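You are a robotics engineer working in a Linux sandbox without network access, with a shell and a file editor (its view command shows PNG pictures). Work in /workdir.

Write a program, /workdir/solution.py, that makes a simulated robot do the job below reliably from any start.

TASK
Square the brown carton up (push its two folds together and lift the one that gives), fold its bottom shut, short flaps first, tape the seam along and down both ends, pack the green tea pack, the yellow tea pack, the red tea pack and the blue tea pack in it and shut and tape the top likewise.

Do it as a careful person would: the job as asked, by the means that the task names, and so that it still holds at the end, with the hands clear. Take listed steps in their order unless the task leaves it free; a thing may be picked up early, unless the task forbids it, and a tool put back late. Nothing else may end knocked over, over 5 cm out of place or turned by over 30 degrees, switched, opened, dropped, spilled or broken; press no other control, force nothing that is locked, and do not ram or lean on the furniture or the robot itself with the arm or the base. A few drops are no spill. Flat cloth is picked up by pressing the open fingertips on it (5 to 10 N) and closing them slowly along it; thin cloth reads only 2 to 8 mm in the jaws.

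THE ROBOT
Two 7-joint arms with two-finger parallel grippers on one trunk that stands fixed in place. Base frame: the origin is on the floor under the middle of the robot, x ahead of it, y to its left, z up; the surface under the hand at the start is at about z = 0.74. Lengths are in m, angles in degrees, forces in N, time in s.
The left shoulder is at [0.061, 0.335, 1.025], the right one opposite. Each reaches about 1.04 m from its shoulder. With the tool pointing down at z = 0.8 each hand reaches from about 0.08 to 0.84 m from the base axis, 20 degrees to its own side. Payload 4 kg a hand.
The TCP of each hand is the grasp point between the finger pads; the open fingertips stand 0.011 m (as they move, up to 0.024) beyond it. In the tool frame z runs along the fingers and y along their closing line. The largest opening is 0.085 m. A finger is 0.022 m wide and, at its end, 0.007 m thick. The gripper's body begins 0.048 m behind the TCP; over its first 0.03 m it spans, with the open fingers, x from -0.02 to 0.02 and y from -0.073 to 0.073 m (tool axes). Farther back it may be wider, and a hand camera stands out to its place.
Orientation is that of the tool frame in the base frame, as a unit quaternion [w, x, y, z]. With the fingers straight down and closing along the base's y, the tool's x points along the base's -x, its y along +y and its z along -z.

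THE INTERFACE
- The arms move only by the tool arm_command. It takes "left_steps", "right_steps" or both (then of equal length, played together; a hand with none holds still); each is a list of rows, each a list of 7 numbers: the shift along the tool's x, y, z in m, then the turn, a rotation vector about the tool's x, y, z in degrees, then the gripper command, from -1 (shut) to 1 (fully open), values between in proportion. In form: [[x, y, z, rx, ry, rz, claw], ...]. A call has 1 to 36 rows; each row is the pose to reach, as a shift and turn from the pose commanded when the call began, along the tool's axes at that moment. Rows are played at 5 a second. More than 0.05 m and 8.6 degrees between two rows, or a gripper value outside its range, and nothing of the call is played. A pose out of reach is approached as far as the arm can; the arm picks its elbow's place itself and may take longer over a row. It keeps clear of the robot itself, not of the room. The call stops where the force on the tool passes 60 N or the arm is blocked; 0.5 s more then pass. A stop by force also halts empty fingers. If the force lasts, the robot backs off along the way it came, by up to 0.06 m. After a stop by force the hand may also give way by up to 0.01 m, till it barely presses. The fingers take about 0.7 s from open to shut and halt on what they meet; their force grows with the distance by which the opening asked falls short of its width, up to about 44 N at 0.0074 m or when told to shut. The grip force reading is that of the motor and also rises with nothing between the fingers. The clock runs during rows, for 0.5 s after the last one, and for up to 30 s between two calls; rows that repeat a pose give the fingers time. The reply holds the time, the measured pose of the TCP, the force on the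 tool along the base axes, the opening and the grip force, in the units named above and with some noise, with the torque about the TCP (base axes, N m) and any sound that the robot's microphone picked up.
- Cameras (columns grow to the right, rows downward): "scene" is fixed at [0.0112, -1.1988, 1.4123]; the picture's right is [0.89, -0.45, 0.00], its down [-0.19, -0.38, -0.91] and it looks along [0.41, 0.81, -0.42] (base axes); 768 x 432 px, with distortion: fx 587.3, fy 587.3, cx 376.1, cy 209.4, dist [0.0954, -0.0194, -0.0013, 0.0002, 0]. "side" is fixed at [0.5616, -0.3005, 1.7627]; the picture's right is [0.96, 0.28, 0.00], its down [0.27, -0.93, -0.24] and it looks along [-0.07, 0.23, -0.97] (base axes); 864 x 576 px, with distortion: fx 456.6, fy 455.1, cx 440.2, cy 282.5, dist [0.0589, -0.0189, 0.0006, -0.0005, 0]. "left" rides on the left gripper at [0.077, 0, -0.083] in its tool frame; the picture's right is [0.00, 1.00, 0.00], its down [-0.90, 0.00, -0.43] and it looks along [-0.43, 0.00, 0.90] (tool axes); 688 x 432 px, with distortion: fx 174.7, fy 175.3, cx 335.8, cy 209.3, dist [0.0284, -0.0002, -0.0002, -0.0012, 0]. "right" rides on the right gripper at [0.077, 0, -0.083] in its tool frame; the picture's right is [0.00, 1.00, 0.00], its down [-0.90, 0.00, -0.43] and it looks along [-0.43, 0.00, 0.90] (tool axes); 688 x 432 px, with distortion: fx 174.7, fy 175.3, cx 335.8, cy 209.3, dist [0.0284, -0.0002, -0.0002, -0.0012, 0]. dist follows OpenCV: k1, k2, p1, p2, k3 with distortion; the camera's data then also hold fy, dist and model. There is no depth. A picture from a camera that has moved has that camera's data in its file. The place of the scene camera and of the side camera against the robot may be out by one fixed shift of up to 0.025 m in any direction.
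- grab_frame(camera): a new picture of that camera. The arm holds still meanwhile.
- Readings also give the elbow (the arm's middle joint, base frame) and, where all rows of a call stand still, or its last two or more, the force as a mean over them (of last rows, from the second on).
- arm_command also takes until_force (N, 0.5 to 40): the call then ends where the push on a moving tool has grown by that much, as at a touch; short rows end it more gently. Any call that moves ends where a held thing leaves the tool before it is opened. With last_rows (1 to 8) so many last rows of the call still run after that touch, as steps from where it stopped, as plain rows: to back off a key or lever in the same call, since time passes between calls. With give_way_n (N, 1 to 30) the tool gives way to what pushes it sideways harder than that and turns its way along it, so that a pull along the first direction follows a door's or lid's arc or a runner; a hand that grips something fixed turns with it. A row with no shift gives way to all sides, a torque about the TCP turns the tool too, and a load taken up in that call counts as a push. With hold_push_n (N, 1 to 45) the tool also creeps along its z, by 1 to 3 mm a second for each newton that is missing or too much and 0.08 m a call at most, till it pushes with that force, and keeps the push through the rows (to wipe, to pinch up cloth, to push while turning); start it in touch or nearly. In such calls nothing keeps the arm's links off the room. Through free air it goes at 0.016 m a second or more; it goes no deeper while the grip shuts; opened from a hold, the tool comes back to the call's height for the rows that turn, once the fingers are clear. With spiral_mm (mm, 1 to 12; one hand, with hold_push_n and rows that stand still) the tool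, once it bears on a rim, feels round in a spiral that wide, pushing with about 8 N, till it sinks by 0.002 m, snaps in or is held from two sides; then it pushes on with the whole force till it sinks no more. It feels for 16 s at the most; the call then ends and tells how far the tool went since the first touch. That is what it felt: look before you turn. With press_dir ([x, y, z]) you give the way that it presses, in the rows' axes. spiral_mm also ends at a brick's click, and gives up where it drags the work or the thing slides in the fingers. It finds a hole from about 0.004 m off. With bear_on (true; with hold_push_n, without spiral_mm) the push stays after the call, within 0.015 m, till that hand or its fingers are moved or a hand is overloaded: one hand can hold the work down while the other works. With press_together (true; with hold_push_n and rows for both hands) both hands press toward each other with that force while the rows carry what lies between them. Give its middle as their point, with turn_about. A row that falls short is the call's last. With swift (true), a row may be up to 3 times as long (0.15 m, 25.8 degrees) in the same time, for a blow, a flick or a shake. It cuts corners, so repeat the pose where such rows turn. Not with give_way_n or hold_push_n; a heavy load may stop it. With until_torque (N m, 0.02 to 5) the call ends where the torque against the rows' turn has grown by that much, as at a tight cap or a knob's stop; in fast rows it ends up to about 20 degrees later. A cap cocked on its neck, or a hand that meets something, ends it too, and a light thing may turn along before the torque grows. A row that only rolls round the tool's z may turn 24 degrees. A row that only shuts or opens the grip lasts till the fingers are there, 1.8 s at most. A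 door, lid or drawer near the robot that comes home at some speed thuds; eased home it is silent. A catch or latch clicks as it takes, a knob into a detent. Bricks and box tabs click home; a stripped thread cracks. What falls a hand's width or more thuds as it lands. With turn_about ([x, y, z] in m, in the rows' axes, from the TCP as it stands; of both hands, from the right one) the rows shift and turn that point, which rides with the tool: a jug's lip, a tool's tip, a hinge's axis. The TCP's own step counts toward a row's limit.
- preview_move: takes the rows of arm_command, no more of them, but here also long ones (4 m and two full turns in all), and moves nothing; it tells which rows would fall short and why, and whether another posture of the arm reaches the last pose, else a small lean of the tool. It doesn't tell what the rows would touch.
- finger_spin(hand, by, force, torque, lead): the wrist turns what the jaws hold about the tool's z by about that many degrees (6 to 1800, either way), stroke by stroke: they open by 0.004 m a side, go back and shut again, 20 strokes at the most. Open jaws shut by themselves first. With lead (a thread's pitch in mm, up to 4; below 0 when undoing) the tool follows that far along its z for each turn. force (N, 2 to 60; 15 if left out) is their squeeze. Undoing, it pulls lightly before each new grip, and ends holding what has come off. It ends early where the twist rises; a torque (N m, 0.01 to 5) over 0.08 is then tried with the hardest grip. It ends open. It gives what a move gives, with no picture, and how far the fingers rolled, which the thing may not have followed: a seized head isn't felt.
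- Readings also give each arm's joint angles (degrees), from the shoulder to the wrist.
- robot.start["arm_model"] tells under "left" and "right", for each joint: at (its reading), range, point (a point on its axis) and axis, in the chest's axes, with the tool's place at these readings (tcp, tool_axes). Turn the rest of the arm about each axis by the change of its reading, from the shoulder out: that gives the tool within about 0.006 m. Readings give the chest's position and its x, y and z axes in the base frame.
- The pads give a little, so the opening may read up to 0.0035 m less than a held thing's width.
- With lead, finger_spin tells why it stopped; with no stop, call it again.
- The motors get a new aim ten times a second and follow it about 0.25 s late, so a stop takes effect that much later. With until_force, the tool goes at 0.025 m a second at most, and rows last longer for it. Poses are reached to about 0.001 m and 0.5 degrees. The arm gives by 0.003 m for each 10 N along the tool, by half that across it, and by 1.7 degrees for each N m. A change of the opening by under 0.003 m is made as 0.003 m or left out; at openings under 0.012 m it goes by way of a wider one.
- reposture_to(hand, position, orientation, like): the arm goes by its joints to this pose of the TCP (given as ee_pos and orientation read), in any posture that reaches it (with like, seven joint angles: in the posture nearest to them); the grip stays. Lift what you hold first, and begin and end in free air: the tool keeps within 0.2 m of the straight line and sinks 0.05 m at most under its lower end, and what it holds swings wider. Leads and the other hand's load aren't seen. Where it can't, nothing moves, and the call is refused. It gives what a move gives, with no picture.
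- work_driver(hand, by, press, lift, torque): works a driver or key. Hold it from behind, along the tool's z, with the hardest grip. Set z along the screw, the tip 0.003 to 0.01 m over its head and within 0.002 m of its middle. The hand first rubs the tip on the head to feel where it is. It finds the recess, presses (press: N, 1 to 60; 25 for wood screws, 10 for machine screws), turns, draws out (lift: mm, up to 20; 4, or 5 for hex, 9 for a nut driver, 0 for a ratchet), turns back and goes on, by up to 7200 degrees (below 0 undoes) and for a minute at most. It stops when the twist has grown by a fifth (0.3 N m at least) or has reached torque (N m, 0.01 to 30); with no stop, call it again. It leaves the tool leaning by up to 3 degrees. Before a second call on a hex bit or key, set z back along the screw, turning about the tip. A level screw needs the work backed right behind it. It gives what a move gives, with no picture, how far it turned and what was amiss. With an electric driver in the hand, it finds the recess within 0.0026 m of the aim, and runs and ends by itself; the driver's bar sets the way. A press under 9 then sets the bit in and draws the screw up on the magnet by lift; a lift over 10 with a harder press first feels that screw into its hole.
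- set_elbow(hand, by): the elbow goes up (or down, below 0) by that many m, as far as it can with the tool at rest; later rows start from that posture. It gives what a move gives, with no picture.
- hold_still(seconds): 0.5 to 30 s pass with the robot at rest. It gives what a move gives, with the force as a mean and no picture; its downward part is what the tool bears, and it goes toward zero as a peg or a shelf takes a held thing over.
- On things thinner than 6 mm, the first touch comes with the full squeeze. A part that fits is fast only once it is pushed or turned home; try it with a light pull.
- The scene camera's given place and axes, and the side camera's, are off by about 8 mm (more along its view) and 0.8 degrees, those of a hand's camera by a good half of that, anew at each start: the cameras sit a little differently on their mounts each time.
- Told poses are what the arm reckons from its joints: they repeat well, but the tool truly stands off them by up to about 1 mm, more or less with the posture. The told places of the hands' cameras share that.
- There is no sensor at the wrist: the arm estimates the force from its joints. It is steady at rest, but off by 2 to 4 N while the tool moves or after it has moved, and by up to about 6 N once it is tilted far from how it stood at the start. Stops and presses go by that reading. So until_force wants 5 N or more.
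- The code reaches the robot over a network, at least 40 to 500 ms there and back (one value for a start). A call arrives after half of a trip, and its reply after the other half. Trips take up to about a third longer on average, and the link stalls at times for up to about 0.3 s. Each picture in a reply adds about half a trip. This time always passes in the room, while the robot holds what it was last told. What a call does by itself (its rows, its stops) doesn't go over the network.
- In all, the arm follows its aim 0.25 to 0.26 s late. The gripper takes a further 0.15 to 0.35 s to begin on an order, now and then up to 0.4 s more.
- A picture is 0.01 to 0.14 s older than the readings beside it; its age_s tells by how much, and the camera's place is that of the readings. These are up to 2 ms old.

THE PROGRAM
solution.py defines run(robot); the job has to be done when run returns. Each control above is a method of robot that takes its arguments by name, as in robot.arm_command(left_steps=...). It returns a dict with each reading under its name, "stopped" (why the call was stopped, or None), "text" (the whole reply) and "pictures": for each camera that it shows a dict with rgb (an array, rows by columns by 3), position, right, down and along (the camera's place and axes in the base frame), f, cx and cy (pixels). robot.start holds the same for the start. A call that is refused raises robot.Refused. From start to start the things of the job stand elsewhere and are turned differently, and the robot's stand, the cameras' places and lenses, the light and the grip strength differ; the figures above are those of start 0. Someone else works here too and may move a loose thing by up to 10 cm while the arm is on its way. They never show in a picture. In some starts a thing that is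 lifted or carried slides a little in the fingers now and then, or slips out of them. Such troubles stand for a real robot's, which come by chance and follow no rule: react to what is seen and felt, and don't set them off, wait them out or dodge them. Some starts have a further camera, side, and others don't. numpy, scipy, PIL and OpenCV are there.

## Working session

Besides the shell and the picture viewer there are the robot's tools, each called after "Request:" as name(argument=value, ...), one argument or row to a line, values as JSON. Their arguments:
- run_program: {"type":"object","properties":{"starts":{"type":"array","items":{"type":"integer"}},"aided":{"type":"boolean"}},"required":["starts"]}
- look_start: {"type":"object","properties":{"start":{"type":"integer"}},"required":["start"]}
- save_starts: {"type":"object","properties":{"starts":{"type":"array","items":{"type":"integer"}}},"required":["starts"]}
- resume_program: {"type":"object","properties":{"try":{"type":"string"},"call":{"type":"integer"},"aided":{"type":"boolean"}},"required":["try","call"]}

Start 0 reads:
clock: 0.0
left_ee_pos: [0.4488, 0.1007, 1.0356]
left_orientation: [0.001, -0.001, 1.0, 0.0]
left_wrist_force: [0.0, 0.0, 0.0]
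left_torque: [0.0, 0.0, 0.0]
left_finger_gap: 0.0851
left_grasp_force: 0.1
left_joint angles: [13.9, 22.3, -24.5, 82.8, 9.3, 76.9, 141.1]
left_elbow: [0.2139, 0.2979, 1.4149]
right_ee_pos: [0.4135, -0.2024, 1.0947]
right_orientation: [0.001, -0.003, 1.0, 0.0]
right_wrist_force: [0.0, 0.0, 0.0]
right_torque: [0.0, 0.0, 0.0]
right_finger_gap: 0.0851
right_grasp_force: 0.0
right_joint angles: [-31.0, 21.3, -72.3, 86.6, 20.4, 86.8, 139.0]
right_elbow: [0.181, -0.4141, 1.4192]
chest position: [-0.0, 0.0, 1.0249]
chest axes: [[1.0, 0.0004, 0.0], [-0.0004, 1.0, 0.0], [0.0, 0.0, 1.0]]
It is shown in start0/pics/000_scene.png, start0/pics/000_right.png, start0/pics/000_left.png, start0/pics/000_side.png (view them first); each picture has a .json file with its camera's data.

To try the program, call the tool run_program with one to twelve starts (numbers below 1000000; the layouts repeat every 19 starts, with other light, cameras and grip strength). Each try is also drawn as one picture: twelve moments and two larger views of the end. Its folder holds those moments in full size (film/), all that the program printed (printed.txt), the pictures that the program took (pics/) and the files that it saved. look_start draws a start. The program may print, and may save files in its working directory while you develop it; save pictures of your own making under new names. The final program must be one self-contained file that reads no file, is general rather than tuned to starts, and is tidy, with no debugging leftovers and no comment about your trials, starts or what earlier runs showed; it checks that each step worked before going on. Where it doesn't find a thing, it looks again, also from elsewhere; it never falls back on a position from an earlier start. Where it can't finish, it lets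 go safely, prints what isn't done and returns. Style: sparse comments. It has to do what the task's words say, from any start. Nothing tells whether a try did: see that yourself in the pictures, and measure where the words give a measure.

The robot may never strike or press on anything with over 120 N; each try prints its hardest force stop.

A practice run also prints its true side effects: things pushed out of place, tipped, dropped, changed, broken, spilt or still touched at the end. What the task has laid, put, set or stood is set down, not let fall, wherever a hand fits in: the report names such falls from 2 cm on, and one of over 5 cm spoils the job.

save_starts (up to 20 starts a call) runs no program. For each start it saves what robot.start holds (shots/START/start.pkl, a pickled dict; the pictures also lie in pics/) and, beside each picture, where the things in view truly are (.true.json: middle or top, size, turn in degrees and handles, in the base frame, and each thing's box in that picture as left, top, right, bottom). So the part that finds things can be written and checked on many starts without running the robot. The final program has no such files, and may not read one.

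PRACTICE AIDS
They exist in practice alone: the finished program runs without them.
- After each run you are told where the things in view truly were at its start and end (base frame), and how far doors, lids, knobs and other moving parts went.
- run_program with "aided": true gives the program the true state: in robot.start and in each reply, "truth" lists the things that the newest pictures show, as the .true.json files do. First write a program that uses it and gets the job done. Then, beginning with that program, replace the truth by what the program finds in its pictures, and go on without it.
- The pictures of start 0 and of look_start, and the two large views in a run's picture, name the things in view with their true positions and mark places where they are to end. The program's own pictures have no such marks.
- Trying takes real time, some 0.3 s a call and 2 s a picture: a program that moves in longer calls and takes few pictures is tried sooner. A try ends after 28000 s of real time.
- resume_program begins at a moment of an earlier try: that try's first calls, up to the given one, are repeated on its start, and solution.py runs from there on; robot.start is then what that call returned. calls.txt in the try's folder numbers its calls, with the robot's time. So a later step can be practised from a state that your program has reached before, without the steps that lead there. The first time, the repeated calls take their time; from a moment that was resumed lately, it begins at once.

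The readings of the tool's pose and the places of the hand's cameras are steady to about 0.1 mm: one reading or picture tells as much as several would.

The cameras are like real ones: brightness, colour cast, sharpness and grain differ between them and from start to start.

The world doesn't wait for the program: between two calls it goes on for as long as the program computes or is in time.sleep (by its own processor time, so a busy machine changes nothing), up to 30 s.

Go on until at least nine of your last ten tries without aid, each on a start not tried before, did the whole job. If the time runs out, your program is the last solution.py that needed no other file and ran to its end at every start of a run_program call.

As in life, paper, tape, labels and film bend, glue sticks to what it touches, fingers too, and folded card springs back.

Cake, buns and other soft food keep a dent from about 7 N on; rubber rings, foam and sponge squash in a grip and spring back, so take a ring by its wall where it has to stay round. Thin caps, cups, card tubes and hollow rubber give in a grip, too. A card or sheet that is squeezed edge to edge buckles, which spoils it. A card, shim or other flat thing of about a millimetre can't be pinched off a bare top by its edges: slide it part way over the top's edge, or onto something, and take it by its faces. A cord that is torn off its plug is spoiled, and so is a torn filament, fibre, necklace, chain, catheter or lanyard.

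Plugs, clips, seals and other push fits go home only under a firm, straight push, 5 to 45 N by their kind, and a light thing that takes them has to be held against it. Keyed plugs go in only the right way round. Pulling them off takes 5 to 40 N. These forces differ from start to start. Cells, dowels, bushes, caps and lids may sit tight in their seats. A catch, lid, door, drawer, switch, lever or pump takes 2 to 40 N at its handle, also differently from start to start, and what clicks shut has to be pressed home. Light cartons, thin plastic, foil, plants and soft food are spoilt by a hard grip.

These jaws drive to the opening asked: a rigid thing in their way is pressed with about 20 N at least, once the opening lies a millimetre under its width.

```bash
cd /workdir; ls -laR . | head -50; cat start0/pics/*.json; nproc; free -g; python3 -V
```

```text
.:
total 16
drwxr-xr-x  4 agent agent 4096 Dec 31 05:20 .
drwxr-xr-x 22 root  root  4096 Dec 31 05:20 ..
drwxr-xr-x  2 agent agent 4096 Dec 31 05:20 pics
drwxr-xr-x  3 agent agent 4096 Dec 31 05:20 start0

./pics:
total 8
drwxr-xr-x 2 agent agent 4096 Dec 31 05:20 .
drwxr-xr-x 4 agent agent 4096 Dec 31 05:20 ..

./start0:
total 12
drwxr-xr-x 3 agent agent 4096 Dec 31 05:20 .
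drwxr-xr-x 4 agent agent 4096 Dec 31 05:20 ..
drwxr-xr-x 2 agent agent 4096 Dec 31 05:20 pics

./start0/pics:
total 1936
drwxr-xr-x 2 agent agent   4096 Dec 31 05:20 .
drwxr-xr-x 3 agent agent   4096 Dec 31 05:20 ..
-rw-r--r-- 1 agent agent    275 Jan  1  1970 000_left.json
-rw-r--r-- 1 agent agent 424351 Jan  1  1970 000_left.png
-rw-r--r-- 1 agent agent    277 Jan  1  1970 000_right.json
-rw-r--r-- 1 agent agent 374617 Jan  1  1970 000_right.png
-rw-r--r-- 1 agent agent    277 Jan  1  1970 000_scene.json
-rw-r--r-- 1 agent agent 531488 Jan  1  1970 000_scene.png
-rw-r--r-- 1 agent agent    277 Jan  1  1970 000_side.json
-rw-r--r-- 1 agent agent 621015 Jan  1  1970 000_side.png
{"position": [0.3728, 0.102, 1.1184], "right": [-0.002, 1.0, -0.0013], "down": [0.9025, 0.0024, 0.4307], "along": [0.4307, -0.0003, -0.9025], "f": 174.7, "cx": 335.8, "cy": 209.3, "fy": 175.3, "dist": [0.0284, -0.0002, -0.0002, -0.0012, 0], "model": "radial", "age_s": 0.026}{"position": [0.3369, -0.2035, 1.1776], "right": [-0.0056, 1.0, -0.0022], "down": [0.9019, 0.0061, 0.4319], "along": [0.4319, 0.0004, -0.9019], "f": 174.7, "cx": 335.8, "cy": 209.3, "fy": 175.3, "dist": [0.0284, -0.0002, -0.0002, -0.0012, 0], "model": "radial", "age_s": 0.049}{"position": [0.0112, -1.1988, 1.4123], "right": [0.8908, -0.4544, 0.0], "down": [-0.1924, -0.3772, -0.9059], "along": [0.4116, 0.807, -0.4234], "f": 587.3, "cx": 376.1, "cy": 209.4, "fy": 587.3, "dist": [0.0954, -0.0194, -0.0013, 0.0002, 0], "model": "radial", "age_s": 0.091}{"position": [0.5616, -0.3005, 1.7627], "right": [0.9613, 0.2756, 0.0], "down": [0.2677, -0.9338, -0.2373], "along": [-0.0654, 0.2281, -0.9714], "f": 456.6, "cx": 440.2, "cy": 282.5, "fy": 455.1, "dist": [0.0589, -0.0189, 0.0006, -0.0005, 0], "model": "radial", "age_s": 0.052}2
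               total        used        free      shared  buff/cache   available
Mem:               3           0           3           0           0           3
Swap:              0           0           0
Python 3.13.15
```

View /workdir/start0/pics/000_scene.png

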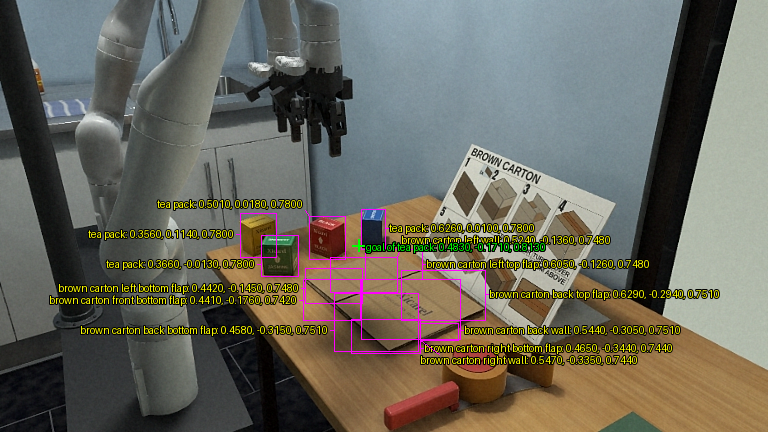

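View /workdir/start0/pics/000_side.png

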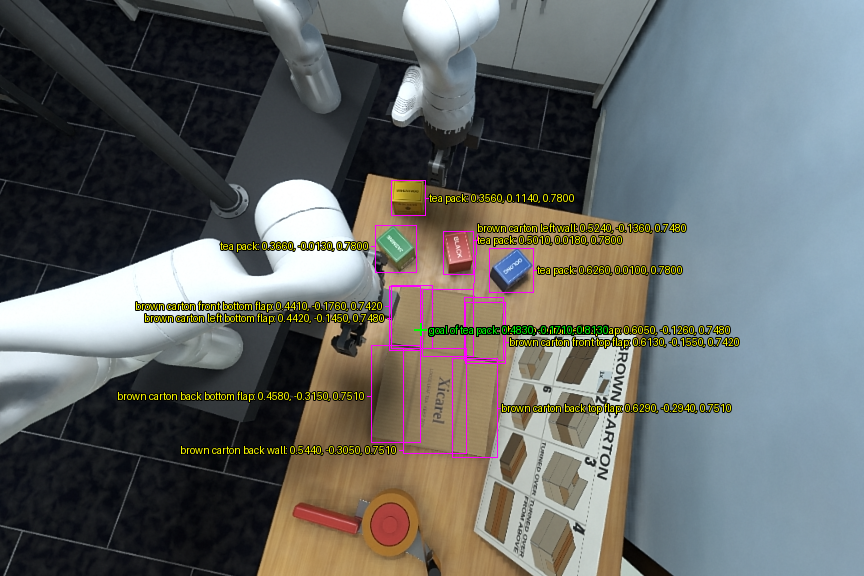

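View /workdir/start0/pics/000_left.png

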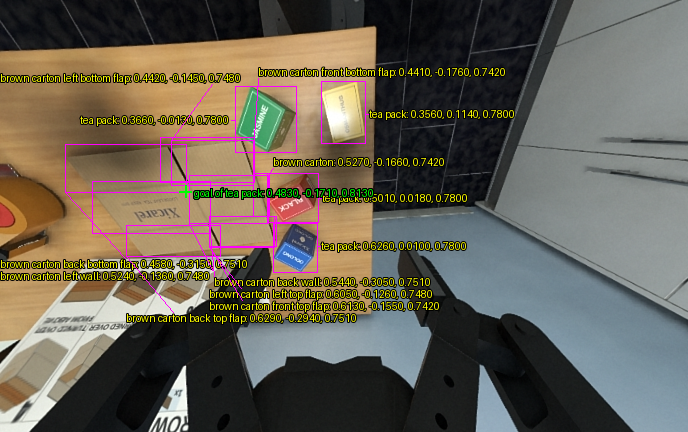

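View /workdir/start0/pics/000_right.png

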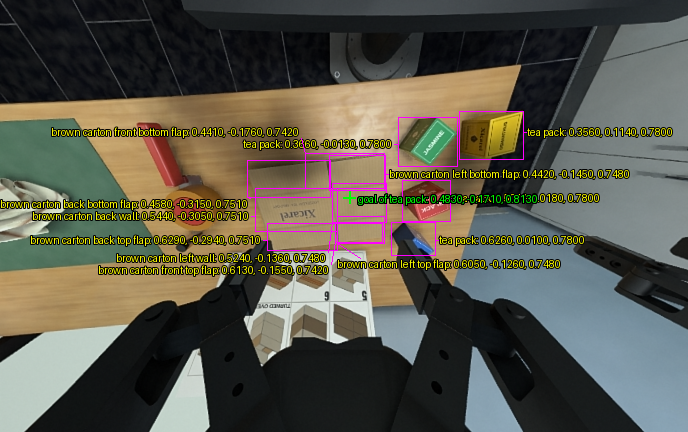

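Request:
save_starts(
  starts=[0,1,2,3,4,5,6,7,8,9,10,11,12,13,14,15,16,17,18],
)

```text
shots/0: start.pkl, pics/000_scene.true.json, pics/000_right.true.json, pics/000_left.true.json, pics/000_side.true.json
shots/1: start.pkl, pics/000_scene.true.json, pics/000_right.true.json, pics/000_left.true.json, pics/000_side.true.json
shots/2: start.pkl, pics/000_scene.true.json, pics/000_right.true.json, pics/000_left.true.json, pics/000_side.true.json
shots/3: start.pkl, pics/000_scene.true.json, pics/000_right.true.json, pics/000_left.true.json, pics/000_side.true.json
shots/4: start.pkl, pics/000_scene.true.json, pics/000_right.true.json, pics/000_left.true.json, pics/000_side.true.json
shots/5: start.pkl, pics/000_scene.true.json, pics/000_right.true.json, pics/000_left.true.json, pics/000_side.true.json
shots/6: start.pkl, pics/000_scene.true.json, pics/000_right.true.json, pics/000_left.true.json, pics/000_side.true.json
shots/7: start.pkl, pics/000_scene.true.json, pics/000_right.true.json, pics/000_left.true.json, pics/000_side.true.json
shots/8: start.pkl, pics/000_scene.true.json, pics/000_right.true.json, pics/000_left.true.json, pics/000_side.true.json
shots/9: start.pkl, pics/000_scene.true.json, pics/000_right.true.json, pics/000_left.true.json, pics/000_side.true.json
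shots/10: start.pkl, pics/000_scene.true.json, pics/000_right.true.json, pics/000_left.true.json, pics/000_side.true.json
shots/11: start.pkl, pics/000_scene.true.json, pics/000_right.true.json, pics/000_left.true.json, pics/000_side.true.json
shots/12: start.pkl, pics/000_scene.true.json, pics/000_right.true.json, pics/000_left.true.json, pics/000_side.true.json
shots/13: start.pkl, pics/000_scene.true.json, pics/000_right.true.json, pics/000_left.true.json, pics/000_side.true.json
shots/14: start.pkl, pics/000_scene.true.json, pics/000_right.true.json, pics/000_left.true.json, pics/000_side.true.json
shots/15: start.pkl, pics/000_scene.true.json, pics/000_right.true.json, pics/000_left.true.json, pics/000_side.true.json
shots/16: start.pkl, pics/000_scene.true.json, pics/000_right.true.json, pics/000_left.true.json, pics/000_side.true.json
shots/17: start.pkl, pics/000_scene.true.json, pics/000_right.true.json, pics/000_left.true.json, pics/000_side.true.json
shots/18: start.pkl, pics/000_scene.true.json, pics/000_right.true.json, pics/000_left.true.json, pics/000_side.true.json
```

```bash
cd /workdir; ls -la shots/0 shots/0/pics; cat shots/0/pics/000_side.true.json; echo; python3 -c "
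import pickle
d=pickle.load(open('shots/0/start.pkl','rb'))
for k,v in d.items():
    if k=='pictures':
        for c,p in v.items(): print(c,{a:(b if a!='rgb' else b.shape) for a,b in p.items()})
    else: print(k,':',v)
"; pip list 2>/dev/null
```

```text
shots/0:
total 4192
drwxr-xr-x  3 agent agent    4096 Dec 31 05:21 .
drwxr-xr-x 21 agent agent    4096 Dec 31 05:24 ..
drwxr-xr-x  2 agent agent    4096 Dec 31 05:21 pics
-rw-r--r--  1 agent agent 4277114 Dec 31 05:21 start.pkl

shots/0/pics:
total 1940
drwxr-xr-x 2 agent agent   4096 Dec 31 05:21 .
drwxr-xr-x 3 agent agent   4096 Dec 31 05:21 ..
-rw-r--r-- 1 agent agent    275 Jan  1  1970 000_left.json
-rw-r--r-- 1 agent agent 413373 Jan  1  1970 000_left.png
-rw-r--r-- 1 agent agent   3369 Jan  1  1970 000_left.true.json
-rw-r--r-- 1 agent agent    277 Jan  1  1970 000_right.json
-rw-r--r-- 1 agent agent 366721 Jan  1  1970 000_right.png
-rw-r--r-- 1 agent agent   3344 Jan  1  1970 000_right.true.json
-rw-r--r-- 1 agent agent    277 Jan  1  1970 000_scene.json
-rw-r--r-- 1 agent agent 539664 Jan  1  1970 000_scene.png
-rw-r--r-- 1 agent agent   3373 Jan  1  1970 000_scene.true.json
-rw-r--r-- 1 agent agent    277 Jan  1  1970 000_side.json
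-rw-r--r-- 1 agent agent 621250 Jan  1  1970 000_side.png
-rw-r--r-- 1 agent agent   3344 Jan  1  1970 000_side.true.json
{"time_s": 0.0, "things": [{"name": "brown carton", "centre": [0.527, -0.166, 0.742], "size": [0.2, 0.101, 0.004], "yaw": -83.0, "tilt": 0, "foot_top_z": [0.74, 0.743]}, {"name": "tea pack", "centre": [0.366, -0.013, 0.78], "size": [0.07, 0.052, 0.08], "yaw": 149.0, "tilt": 0, "foot_top_z": [0.74, 0.82], "box": [375, 225, 416, 272]}, {"name": "brown carton inside", "top": [0.483, -0.171, 0.813], "size": [0.188, 0.128], "yaw": -83.0}, {"name": "tea pack", "centre": [0.356, 0.114, 0.78], "size": [0.07, 0.052, 0.08], "yaw": -166.0, "tilt": 0, "foot_top_z": [0.74, 0.82], "box": [391, 180, 425, 215]}, {"name": "tea pack", "centre": [0.501, 0.018, 0.78], "size": [0.07, 0.052, 0.08], "yaw": -63.0, "tilt": 0, "foot_top_z": [0.74, 0.82], "box": [443, 231, 473, 274]}, {"name": "tea pack", "centre": [0.626, 0.01, 0.78], "size": [0.07, 0.052, 0.08], "yaw": -125.0, "tilt": 0, "foot_top_z": [0.74, 0.82], "box": [489, 248, 533, 292]}, {"name": "brown carton left bottom flap", "centre": [0.442, -0.145, 0.748], "handles": [[0.417, -0.171, 0.749]], "moves": "turns", "axis": [0.12, -0.99, 0.03], "pivot": [0.477, -0.141, 0.748], "now": 0.0, "shut_open": [90.0, 0.0], "box": [391, 285, 432, 348]}, {"name": "brown carton front bottom flap", "centre": [0.441, -0.176, 0.742], "handles": [[0.411, -0.147, 0.742]], "moves": "turns", "axis": [-0.12, 0.99, 0.0], "pivot": [0.477, -0.172, 0.742], "now": 0.0, "shut_open": [90.0, 0.0], "box": [389, 286, 420, 350]}, {"name": "brown carton back bottom flap", "centre": [0.458, -0.315, 0.751], "handles": [[0.435, -0.35, 0.751]], "moves": "turns", "axis": [0.12, -0.99, 0.0], "pivot": [0.493, -0.311, 0.751], "now": 0.0, "shut_open": [90.0,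 0.0], "box": [371, 345, 420, 442]}, {"name": "brown carton left wall", "centre": [0.524, -0.136, 0.748], "moves": "turns", "axis": [-0.99, -0.12, 0.0], "pivot": [0.532, -0.205, 0.749], "now": 2.0, "shut_open": [90.0, 0.0], "box": [422, 289, 473, 356]}, {"name": "brown carton right bottom flap", "centre": [0.465, -0.344, 0.744], "handles": [[0.436, -0.325, 0.743]], "moves": "turns", "axis": [-0.12, 0.99, -0.03], "pivot": [0.501, -0.34, 0.744], "now": -0.0, "shut_open": [90.0, 0.0]}, {"name": "brown carton back wall", "centre": [0.544, -0.305, 0.751], "moves": "turns", "axis": [-0.99, -0.12, 0.0], "pivot": [0.555, -0.404, 0.749], "now": 178.0, "shut_open": [90.0, 0.0], "box": [403, 348, 466, 453]}, {"name": "brown carton right wall", "centre": [0.547, -0.335, 0.744], "moves": "turns", "axis": [-0.99, -0.12, 0.0], "pivot": [0.539, -0.265, 0.743], "now": 2.0, "shut_open": [90.0, 0.0]}, {"name": "brown carton left top flap", "centre": [0.605, -0.126, 0.748], "handles": [[0.633, -0.123, 0.748]], "moves": "turns", "axis": [-0.12, 0.99, -0.03], "pivot": [0.57, -0.13, 0.748], "now": 0.0, "shut_open": [90.0, 0.0], "box": [464, 297, 503, 360]}, {"name": "brown carton front top flap", "centre": [0.613, -0.155, 0.742], "handles": [[0.64, -0.152, 0.742]], "moves": "turns", "axis": [0.12, -0.99, 0.0], "pivot": [0.577, -0.16, 0.742], "now": 0.0, "shut_open": [90.0, 0.0], "box": [465, 302, 505, 363]}, {"name": "brown carton back top flap", "centre": [0.629, -0.294, 0.751], "handles": [[0.656, -0.291, 0.751]], "moves": "turns", "axis": [-0.12, 0.99, 0.0], "pivot": [0.594, -0.299, 0.751], "now": 0.0, "shut_open": [90.0, 0.0], "box": [452, 358, 497, 457]}]}
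stopped : None
text : clock: 0.0
left_ee_pos: [0.4488, 0.1007, 1.0356]
left_orientation: [0.001, -0.001, 1.0, 0.0]
left_wrist_force: [0.0, 0.0, 0.0]
left_torque: [0.0, 0.0, 0.0]
left_finger_gap: 0.0851
left_grasp_force: 0.1
left_joint angles: [13.9, 22.3, -24.5, 82.8, 9.3, 76.9, 141.1]
left_elbow: [0.2139, 0.2979, 1.4149]
right_ee_pos: [0.4135, -0.2024, 1.0947]
right_orientation: [0.001, -0.003, 1.0, 0.0]
right_wrist_force: [0.0, 0.0, 0.0]
right_torque: [0.0, 0.0, 0.0]
right_finger_gap: 0.0851
right_grasp_force: 0.0
right_joint angles: [-31.0, 21.3, -72.3, 86.6, 20.4, 86.8, 139.0]
right_elbow: [0.181, -0.4141, 1.4192]
chest position: [-0.0, 0.0, 1.0249]
chest axes: [[1.0, 0.0004, 0.0], [-0.0004, 1.0, 0.0], [0.0, 0.0, 1.0]]
clock : 0.0
left_ee_pos : [0.4488, 0.1007, 1.0356]
left_orientation : [0.001, -0.001, 1.0, 0.0]
left_wrist_force : [0.0, 0.0, 0.0]
left_torque : [0.0, 0.0, 0.0]
left_finger_gap : 0.0851
left_grasp_force : 0.1
left_joint angles : [13.9, 22.3, -24.5, 82.8, 9.3, 76.9, 141.1]
left_elbow : [0.2139, 0.2979, 1.4149]
right_ee_pos : [0.4135, -0.2024, 1.0947]
right_orientation : [0.001, -0.003, 1.0, 0.0]
right_wrist_force : [0.0, 0.0, 0.0]
right_torque : [0.0, 0.0, 0.0]
right_finger_gap : 0.0851
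right_grasp_force : 0.0
right_joint angles : [-31.0, 21.3, -72.3, 86.6, 20.4, 86.8, 139.0]
right_elbow : [0.181, -0.4141, 1.4192]
chest position : [-0.0, 0.0, 1.0249]
chest axes : [[1.0, 0.0004, 0.0], [-0.0004, 1.0, 0.0], [0.0, 0.0, 1.0]]
scene {'position': array([ 0.0112, -1.1988,  1.4123]), 'right': array([ 0.8908, -0.4544,  0.    ]), 'down': array([-0.1924, -0.3772, -0.9059]), 'along': array([ 0.4116,  0.807 , -0.4234]), 'f': 587.3, 'cx': 376.1, 'cy': 209.4, 'fy': 587.3, 'dist': array([ 0.0954, -0.0194, -0.0013,  0.0002,  0.    ]), 'model': 'radial', 'age_s': 0.091, 'rgb': (432, 768, 3)}
right {'position': array([ 0.3369, -0.2035,  1.1776]), 'right': array([-0.0056,  1.    , -0.0022]), 'down': array([0.9019, 0.0061, 0.4319]), 'along': array([ 4.319e-01,  4.000e-04, -9.019e-01]), 'f': 174.7, 'cx': 335.8, 'cy': 209.3, 'fy': 175.3, 'dist': array([ 0.0284, -0.0002, -0.0002, -0.0012,  0.    ]), 'model': 'radial', 'age_s': 0.049, 'rgb': (432, 688, 3)}
left {'position': array([0.3728, 0.102 , 1.1184]), 'right': array([-0.002 ,  1.    , -0.0013]), 'down': array([0.9025, 0.0024, 0.4307]), 'along': array([ 4.307e-01, -3.000e-04, -9.025e-01]), 'f': 174.7, 'cx': 335.8, 'cy': 209.3, 'fy': 175.3, 'dist': array([ 0.0284, -0.0002, -0.0002, -0.0012,  0.    ]), 'model': 'radial', 'age_s': 0.026, 'rgb': (432, 688, 3)}
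side {'position': array([ 0.5616, -0.3005,  1.7627]), 'right': array([0.9613, 0.2756, 0.    ]), 'down': array([ 0.2677, -0.9338, -0.2373]), 'along': array([-0.0654,  0.2281, -0.9714]), 'f': 456.6, 'cx': 440.2, 'cy': 282.5, 'fy': 455.1, 'dist': array([ 0.0589, -0.0189,  0.0006, -0.0005,  0.    ]), 'model': 'radial', 'age_s': 0.052, 'rgb': (576, 864, 3)}
arm_model : {'left': {'at': [13.86, 22.28, -24.48, 82.77, 9.29, 76.89, 141.15], 'range': [[-175.0, 175.0], [-126.0, 126.0], [-175.0, 175.0], [2.0, 145.0], [-175.0, 175.0], [-117.0, 117.0], [-175.0, 175.0]], 'point': [[0.06, 0.33, -0.1284], [0.0613, 0.3352, 0.0], [0.1402, 0.3223, 0.1947], [0.2139, 0.2982, 0.3904], [0.3684, 0.1659, 0.3443], [0.4487, 0.101, 0.3204], [0.4487, 0.1008, 0.1529]], 'axis': [[0.0, 0.0, -1.0], [0.2395, 0.9709, 0.0], [0.368, -0.0908, 0.9254], [0.5902, 0.7918, -0.1571], [0.7591, -0.6106, -0.2258], [0.6268, 0.7792, 0.0002], [0.0009, -0.0005, -1.0]], 'slides': [False, False, False, False, False, False, False], 'tcp': [0.4488, 0.1007, 0.0109], 'tool_axes': [[-1.0, -0.0007, -0.0009], [-0.0007, 1.0, -0.0005], [0.0009, -0.0005, -1.0]]}, 'right': {'at': [-31.02, 21.29, -72.34, 86.57, 20.39, 86.84, 138.99], 'range': [[-175.0, 175.0], [-126.0, 126.0], [-175.0, 175.0], [2.0, 145.0], [-175.0, 175.0], [-117.0, 117.0], [-175.0, 175.0]], 'point': [[0.06, -0.33, -0.1284], [0.0572, -0.3346, 0.0], [0.1194, -0.3794, 0.196], [0.181, -0.4142, 0.3942], [0.3336, -0.2724, 0.3852], [0.413, -0.2025, 0.3794], [0.4132, -0.2025, 0.212]], 'axis': [[0.0, 0.0, 1.0], [0.5153, 0.857, 0.0], [-0.3112, 0.1871, -0.9317], [-0.6046, 0.7174, 0.346], [-0.7505, -0.6586, 0.0542], [-0.6597, 0.7516, -0.002], [-0.0021, 0.0008, 1.0]], 'slides': [False, False, False, False, False, False, False], 'tcp': [0.4135, -0.2026, 0.0699], 'tool_axes': [[-1.0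, -0.0047, -0.0021], [-0.0047, 1.0, -0.0008], [0.0021, -0.0008, -1.0]]}}
```

```bash
cd /workdir; mkdir -p tmp; cat > summ.py <<'E'
import json,pickle,glob,numpy as np
for s in range(19):
    d=pickle.load(open(f'shots/{s}/start.pkl','rb'))
    T={}
    packs=[]
    for f in glob.glob(f'shots/{s}/pics/*.true.json'):
        for t in json.load(open(f))['things']:
            if t['name']=='tea pack':
                k=(tuple(t['centre']),tuple(t['size']),t['yaw'])
                if k not in packs: packs.append(k)
            else: T[t['name']]=t
    c=T.get('brown carton')
    print(s,list(d['pictures']),'L',d['left_ee_pos'],'R',d['right_ee_pos'],'chest',d['chest position'],d['chest axes'][0])
    print('   carton',c and (c['centre'],c['size'],c['yaw']), 'inside',T.get('brown carton inside'))
    print('   packs',packs)
    print('   other',[k for k in T if 'carton' not in k])
E
python3 summ.py
python3 -c "
from PIL import Image
import numpy as np
ims=[Image.open(f'shots/{s}/pics/000_side.png').resize((576,384)) for s in range(19)]
for n,(a,b) in enumerate([(0,9),(9,18)]):
    M=Image.new('RGB',(576*3,384*3))
    for i,im in enumerate(ims[a:b]): M.paste(im,(i%3*576,i//3*384))
    M.save(f'tmp/side{n}.png')
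"; python3 -c "import mujoco" ; python3 -c "import cv2,scipy,numpy;print(cv2.__version__,scipy.__version__,numpy.__version__)"; python3 -c "import matplotlib"; which gcc g++ cc
```

```text
0 ['scene', 'right', 'left', 'side'] L [0.4488, 0.1007, 1.0356] R [0.4135, -0.2024, 1.0947] chest [-0.0, 0.0, 1.0249] [1.0, 0.0004, 0.0]
   carton ([0.527, -0.166, 0.742], [0.2, 0.101, 0.004], -83.0) inside {'name': 'brown carton inside', 'top': [0.483, -0.171, 0.813], 'size': [0.188, 0.128], 'yaw': -83.0}
   packs [((0.366, -0.013, 0.78), (0.07, 0.052, 0.08), 149.0), ((0.356, 0.114, 0.78), (0.07, 0.052, 0.08), -166.0), ((0.501, 0.018, 0.78), (0.07, 0.052, 0.08), -63.0), ((0.626, 0.01, 0.78), (0.07, 0.052, 0.08), -125.0)]
   other []
1 ['scene', 'right', 'left', 'side'] L [0.4335, 0.1552, 1.058] R [0.4639, -0.2837, 1.0607] chest [0.0002, -0.0, 1.0247] [1.0, 0.0, 0.0]
   carton ([0.534, -0.214, 0.742], [0.2, 0.101, 0.004], -98.0) inside {'name': 'brown carton inside', 'top': [0.49, -0.208, 0.813], 'size': [0.188, 0.128], 'yaw': -98.0}
   packs [((0.434, -0.024, 0.78), (0.07, 0.052, 0.08), -58.0), ((0.413, 0.08, 0.78), (0.07, 0.052, 0.08), -121.0), ((0.553, -0.01, 0.78), (0.07, 0.052, 0.08), 153.0), ((0.554, 0.093, 0.78), (0.07, 0.052, 0.08), 49.0)]
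   other []
2 ['scene', 'right', 'left', 'side'] L [0.4465, 0.1076, 1.0478] R [0.4166, -0.194, 1.0881] chest [-0.0001, -0.0003, 1.0249] [1.0, 0.0004, 0.0]
   carton ([0.506, -0.21, 0.742], [0.2, 0.101, 0.004], -109.0) inside {'name': 'brown carton inside', 'top': [0.464, -0.195, 0.814], 'size': [0.188, 0.128], 'yaw': -109.0}
   packs [((0.45, 0.047, 0.78), (0.07, 0.052, 0.08), -92.0), ((0.428, 0.142, 0.78), (0.07, 0.052, 0.08), 43.0), ((0.615, 0.017, 0.78), (0.07, 0.052, 0.08), -89.0), ((0.557, 0.148, 0.78), (0.07, 0.052, 0.08), -167.0)]
   other []
3 ['scene', 'right', 'left', 'side'] L [0.4888, 0.2375, 1.0703] R [0.5135, -0.1796, 1.0331] chest [0.0002, 0.0001, 1.0248] [1.0, 0.0, 0.0]
   carton ([0.536, -0.111, 0.742], [0.2, 0.101, 0.004], -84.0) inside {'name': 'brown carton inside', 'top': [0.492, -0.116, 0.814], 'size': [0.188, 0.128], 'yaw': -84.0}
   packs [((0.38, 0.045, 0.78), (0.07, 0.052, 0.08), -107.0), ((0.52, 0.156, 0.78), (0.07, 0.052, 0.08), -60.0), ((0.515, 0.067, 0.78), (0.07, 0.052, 0.08), -6.0), ((0.685, 0.134, 0.78), (0.07, 0.052, 0.08), -105.0)]
   other []
4 ['scene', 'right', 'left', 'side'] L [0.4799, 0.2554, 1.0555] R [0.4982, -0.217, 1.0326] chest [-0.0, 0.0001, 1.0249] [1.0, 0.0004, 0.0]
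   carton ([0.486, -0.102, 0.742], [0.2, 0.101, 0.004], -72.0) inside {'name': 'brown carton inside', 'top': [0.444, -0.115, 0.813], 'size': [0.188, 0.128], 'yaw': -72.0}
   packs [((0.525, 0.117, 0.78), (0.07, 0.052, 0.08), 69.0), ((0.464, 0.214, 0.78), (0.07, 0.052, 0.08), -102.0), ((0.431, 0.081, 0.78), (0.07, 0.052, 0.08), -73.0), ((0.744, 0.189, 0.78), (0.07, 0.052, 0.08), -65.0)]
   other []
5 ['scene', 'right', 'left', 'side'] L [0.4671, 0.2789, 1.0963] R [0.4444, -0.1192, 1.0839] chest [0.0, 0.0001, 1.025] [1.0, 0.0, 0.0]
   carton ([0.502, -0.097, 0.742], [0.2, 0.101, 0.004], -72.0) inside {'name': 'brown carton inside', 'top': [0.459, -0.111, 0.814], 'size': [0.188, 0.128], 'yaw': -72.0}
   packs [((0.699, 0.226, 0.78), (0.07, 0.052, 0.08), 80.0), ((0.715, 0.12, 0.78), (0.07, 0.052, 0.08), -53.0), ((0.537, 0.082, 0.78), (0.07, 0.052, 0.08), -58.0), ((0.628, 0.119, 0.78), (0.07, 0.052, 0.08), -90.0)]
   other []
6 ['scene', 'right', 'left', 'side'] L [0.4648, 0.2815, 1.0887] R [0.5267, -0.1322, 1.0161] chest [-0.0, -0.0, 1.025] [1.0, 0.0, 0.0]
   carton ([0.386, -0.087, 0.742], [0.2, 0.101, 0.004], -63.0) inside {'name': 'brown carton inside', 'top': [0.346, -0.108, 0.813], 'size': [0.188, 0.128], 'yaw': -63.0}
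   packs [((0.391, 0.116, 0.78), (0.07, 0.052, 0.08), -120.0), ((0.511, 0.087, 0.78), (0.07, 0.052, 0.08), 50.0), ((0.291, 0.179, 0.78), (0.07, 0.052, 0.08), -124.0), ((0.543, 0.205, 0.78), (0.07, 0.052, 0.08), -74.0)]
   other []
7 ['scene', 'right', 'left', 'side'] L [0.5101, 0.1874, 1.0287] R [0.4857, -0.2458, 1.0617] chest [0.0002, -0.0001, 1.0247] [1.0, 0.0004, 0.0]
   carton ([0.39, -0.14, 0.742], [0.2, 0.101, 0.004], -86.0) inside {'name': 'brown carton inside', 'top': [0.346, -0.143, 0.813], 'size': [0.188, 0.128], 'yaw': -86.0}
   packs [((0.436, 0.027, 0.78), (0.07, 0.052, 0.08), 42.0), ((0.563, 0.136, 0.78), (0.07, 0.052, 0.08), 78.0), ((0.562, 0.031, 0.78), (0.07, 0.052, 0.08), -90.0), ((0.331, 0.082, 0.78), (0.07, 0.052, 0.08), 162.0)]
   other []
8 ['scene', 'right', 'left', 'side'] L [0.472, 0.2691, 1.0257] R [0.4343, -0.1523, 1.0571] chest [0.0, -0.0001, 1.0248] [1.0, 0.0004, 0.0]
   carton ([0.47, -0.116, 0.742], [0.2, 0.101, 0.004], -56.0) inside {'name': 'brown carton inside', 'top': [0.433, -0.141, 0.813], 'size': [0.188, 0.128], 'yaw': -56.0}
   packs [((0.364, 0.209, 0.78), (0.07, 0.052, 0.08), -108.0), ((0.483, 0.196, 0.78), (0.07, 0.052, 0.08), -98.0), ((0.405, 0.079, 0.78), (0.07, 0.052, 0.08), 103.0), ((0.581, 0.118, 0.78), (0.07, 0.052, 0.08), 6.0)]
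   other []
9 ['scene', 'right', 'left', 'side'] L [0.5425, 0.3345, 1.0118] R [0.51, -0.1881, 1.0182] chest [-0.0, 0.0001, 1.0248] [1.0, 0.0, 0.0]
   carton ([0.556, -0.137, 0.742], [0.2, 0.101, 0.004], -115.0) inside {'name': 'brown carton inside', 'top': [0.515, -0.118, 0.813], 'size': [0.188, 0.128], 'yaw': -115.0}
   packs [((0.663, 0.195, 0.78), (0.07, 0.052, 0.08), 174.0), ((0.409, 0.168, 0.78), (0.07, 0.052, 0.08), 3.0), ((0.558, 0.078, 0.78), (0.07, 0.052, 0.08), -179.0), ((0.56, 0.161, 0.78), (0.07, 0.052, 0.08), -159.0)]
   other []
10 ['scene', 'right', 'left', 'side'] L [0.4167, 0.193, 1.0993] R [0.4223, -0.1837, 1.0783] chest [-0.0002, -0.0, 1.0248] [1.0, 0.0, 0.0]
   carton ([0.398, -0.104, 0.742], [0.2, 0.101, 0.004], -87.0) inside {'name': 'brown carton inside', 'top': [0.354, -0.106, 0.814], 'size': [0.188, 0.128], 'yaw': -87.0}
   packs [((0.385, 0.061, 0.78), (0.07, 0.052, 0.08), 150.0), ((0.325, 0.158, 0.78), (0.07, 0.052, 0.08), 108.0), ((0.577, 0.077, 0.78), (0.07, 0.052, 0.08), -155.0), ((0.488, 0.126, 0.78), (0.07, 0.052, 0.08), -97.0)]
   other []
11 ['scene', 'right', 'left', 'side'] L [0.4278, 0.1687, 1.0599] R [0.4116, -0.2056, 1.0903] chest [0.0001, 0.0, 1.0248] [1.0, 0.0004, 0.0]
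   carton ([0.481, -0.152, 0.742], [0.2, 0.101, 0.004], -85.0) inside {'name': 'brown carton inside', 'top': [0.437, -0.156, 0.813], 'size': [0.188, 0.128], 'yaw': -85.0}
   packs [((0.387, 0.043, 0.78), (0.07, 0.052, 0.08), -85.0), ((0.508, 0.137, 0.78), (0.07, 0.052, 0.08), -33.0), ((0.502, 0.027, 0.78), (0.07, 0.052, 0.08), 35.0), ((0.377, 0.143, 0.78), (0.07, 0.052, 0.08), 168.0)]
   other []
12 ['scene', 'right', 'left', 'side'] L [0.5222, 0.1526, 1.0184] R [0.5283, -0.238, 1.0025] chest [-0.0, -0.0001, 1.0249] [1.0, 0.0004, 0.0]
   carton ([0.451, -0.168, 0.742], [0.2, 0.101, 0.004], -110.0) inside {'name': 'brown carton inside', 'top': [0.409, -0.153, 0.813], 'size': [0.188, 0.128], 'yaw': -110.0}
   packs [((0.404, 0.161, 0.78), (0.07, 0.052, 0.08), -157.0), ((0.3, 0.085, 0.78), (0.07, 0.052, 0.08), -140.0), ((0.564, 0.032, 0.78), (0.07, 0.052, 0.08), 99.0), ((0.621, 0.153, 0.78), (0.07, 0.052, 0.08), -5.0)]
   other ['red tape gun']
13 ['scene', 'right', 'left', 'side'] L [0.5028, 0.3753, 1.0886] R [0.3759, -0.0161, 1.0772] chest [0.0001, 0.0, 1.0248] [1.0, 0.0, 0.0]
   carton ([0.551, 0.037, 0.742], [0.2, 0.101, 0.004], -104.0) inside {'name': 'brown carton inside', 'top': [0.508, 0.048, 0.814], 'size': [0.188, 0.128], 'yaw': -104.0}
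   packs [((0.392, 0.096, 0.78), (0.07, 0.052, 0.08), -145.0), ((0.278, 0.19, 0.78), (0.07, 0.052, 0.08), 13.0), ((0.479, 0.211, 0.78), (0.07, 0.052, 0.08), 170.0), ((0.386, 0.208, 0.78), (0.07, 0.052, 0.08), -73.0)]
   other []
14 ['scene', 'right', 'left', 'side'] L [0.5413, 0.0417, 1.104] R [0.4588, -0.2917, 1.0943] chest [-0.0, 0.0001, 1.0248] [1.0, 0.0004, 0.0]
   carton ([0.433, -0.261, 0.742], [0.2, 0.101, 0.004], -76.0) inside {'name': 'brown carton inside', 'top': [0.389, -0.271, 0.813], 'size': [0.188, 0.128], 'yaw': -76.0}
   packs [((0.387, -0.077, 0.78), (0.07, 0.052, 0.08), -152.0), ((0.404, 0.026, 0.78), (0.07, 0.052, 0.08), -71.0), ((0.503, -0.075, 0.78), (0.07, 0.052, 0.08), -66.0), ((0.607, 0.077, 0.78), (0.07, 0.052, 0.08), -48.0)]
   other []
15 ['scene', 'right', 'left', 'side'] L [0.3763, -0.001, 1.0178] R [0.415, -0.3519, 1.0934] chest [-0.0001, 0.0001, 1.0248] [1.0, 0.0004, 0.0]
   carton ([0.354, -0.278, 0.742], [0.2, 0.101, 0.004], -55.0) inside {'name': 'brown carton inside', 'top': [0.318, -0.303, 0.813], 'size': [0.188, 0.128], 'yaw': -55.0}
   packs [((0.318, -0.056, 0.78), (0.07, 0.052, 0.08), 116.0), ((0.482, 0.01, 0.78), (0.07, 0.052, 0.08), 3.0), ((0.449, -0.074, 0.78), (0.07, 0.052, 0.08), -18.0), ((0.493, 0.104, 0.78), (0.07, 0.052, 0.08), -167.0)]
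   other []
16 ['scene', 'right', 'left', 'side'] L [0.4861, 0.243, 1.0245] R [0.4312, -0.1605, 1.0763] chest [0.0001, 0.0001, 1.0247] [1.0, 0.0004, 0.0]
   carton ([0.39, -0.14, 0.742], [0.2, 0.101, 0.004], -86.0) inside {'name': 'brown carton inside', 'top': [0.346, -0.143, 0.813], 'size': [0.188, 0.128], 'yaw': -86.0}
   packs [((0.247, 0.161, 0.78), (0.07, 0.052, 0.08), -179.0), ((0.561, 0.134, 0.78), (0.07, 0.052, 0.08), -102.0), ((0.245, 0.012, 0.78), (0.07, 0.052, 0.08), -16.0), ((0.381, 0.081, 0.78), (0.07, 0.052, 0.08), 77.0)]
   other []
17 ['scene', 'right', 'left', 'side'] L [0.4509, 0.0894, 1.1082] R [0.4549, -0.2979, 1.0598] chest [-0.0, 0.0, 1.0249] [1.0, 0.0004, 0.0]
   carton ([0.442, -0.197, 0.742], [0.2, 0.101, 0.004], -64.0) inside {'name': 'brown carton inside', 'top': [0.402, -0.216, 0.814], 'size': [0.188, 0.128], 'yaw': -64.0}
   packs [((0.376, -0.011, 0.78), (0.07, 0.052, 0.08), 76.0), ((0.639, -0.01, 0.78), (0.07, 0.052, 0.08), 132.0), ((0.506, 0.038, 0.78), (0.07, 0.052, 0.08), -43.0), ((0.634, 0.097, 0.78), (0.07, 0.052, 0.08), 107.0)]
   other []
18 ['scene', 'right', 'left', 'side'] L [0.4867, 0.2404, 1.0569] R [0.4314, -0.1595, 1.0767] chest [-0.0, 0.0, 1.0247] [1.0, 0.0004, 0.0]
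   carton ([0.495, -0.165, 0.742], [0.2, 0.101, 0.004], -99.0) inside {'name': 'brown carton inside', 'top': [0.451, -0.158, 0.813], 'size': [0.188, 0.128], 'yaw': -99.0}
   packs [((0.347, 0.006, 0.78), (0.07, 0.052, 0.08), -178.0), ((0.53, 0.144, 0.78), (0.07, 0.052, 0.08), -96.0), ((0.633, 0.176, 0.78), (0.07, 0.052, 0.08), -82.0), ((0.605, 0.039, 0.78), (0.07, 0.052, 0.08), 132.0)]
   other []
4.12.0 1.16.1 2.3.5Traceback (most recent call last):
  File "<string>", line 1, in <module>
    import matplotlib
ModuleNotFoundError: No module named 'matplotlib'
which: no gcc in (/usr/local/sbin:/usr/local/bin:/usr/sbin:/usr/bin:/sbin:/bin)
which: no g++ in (/usr/local/sbin:/usr/local/bin:/usr/sbin:/usr/bin:/sbin:/bin)
which: no cc in (/usr/local/sbin:/usr/local/bin:/usr/sbin:/usr/bin:/sbin:/bin)
```

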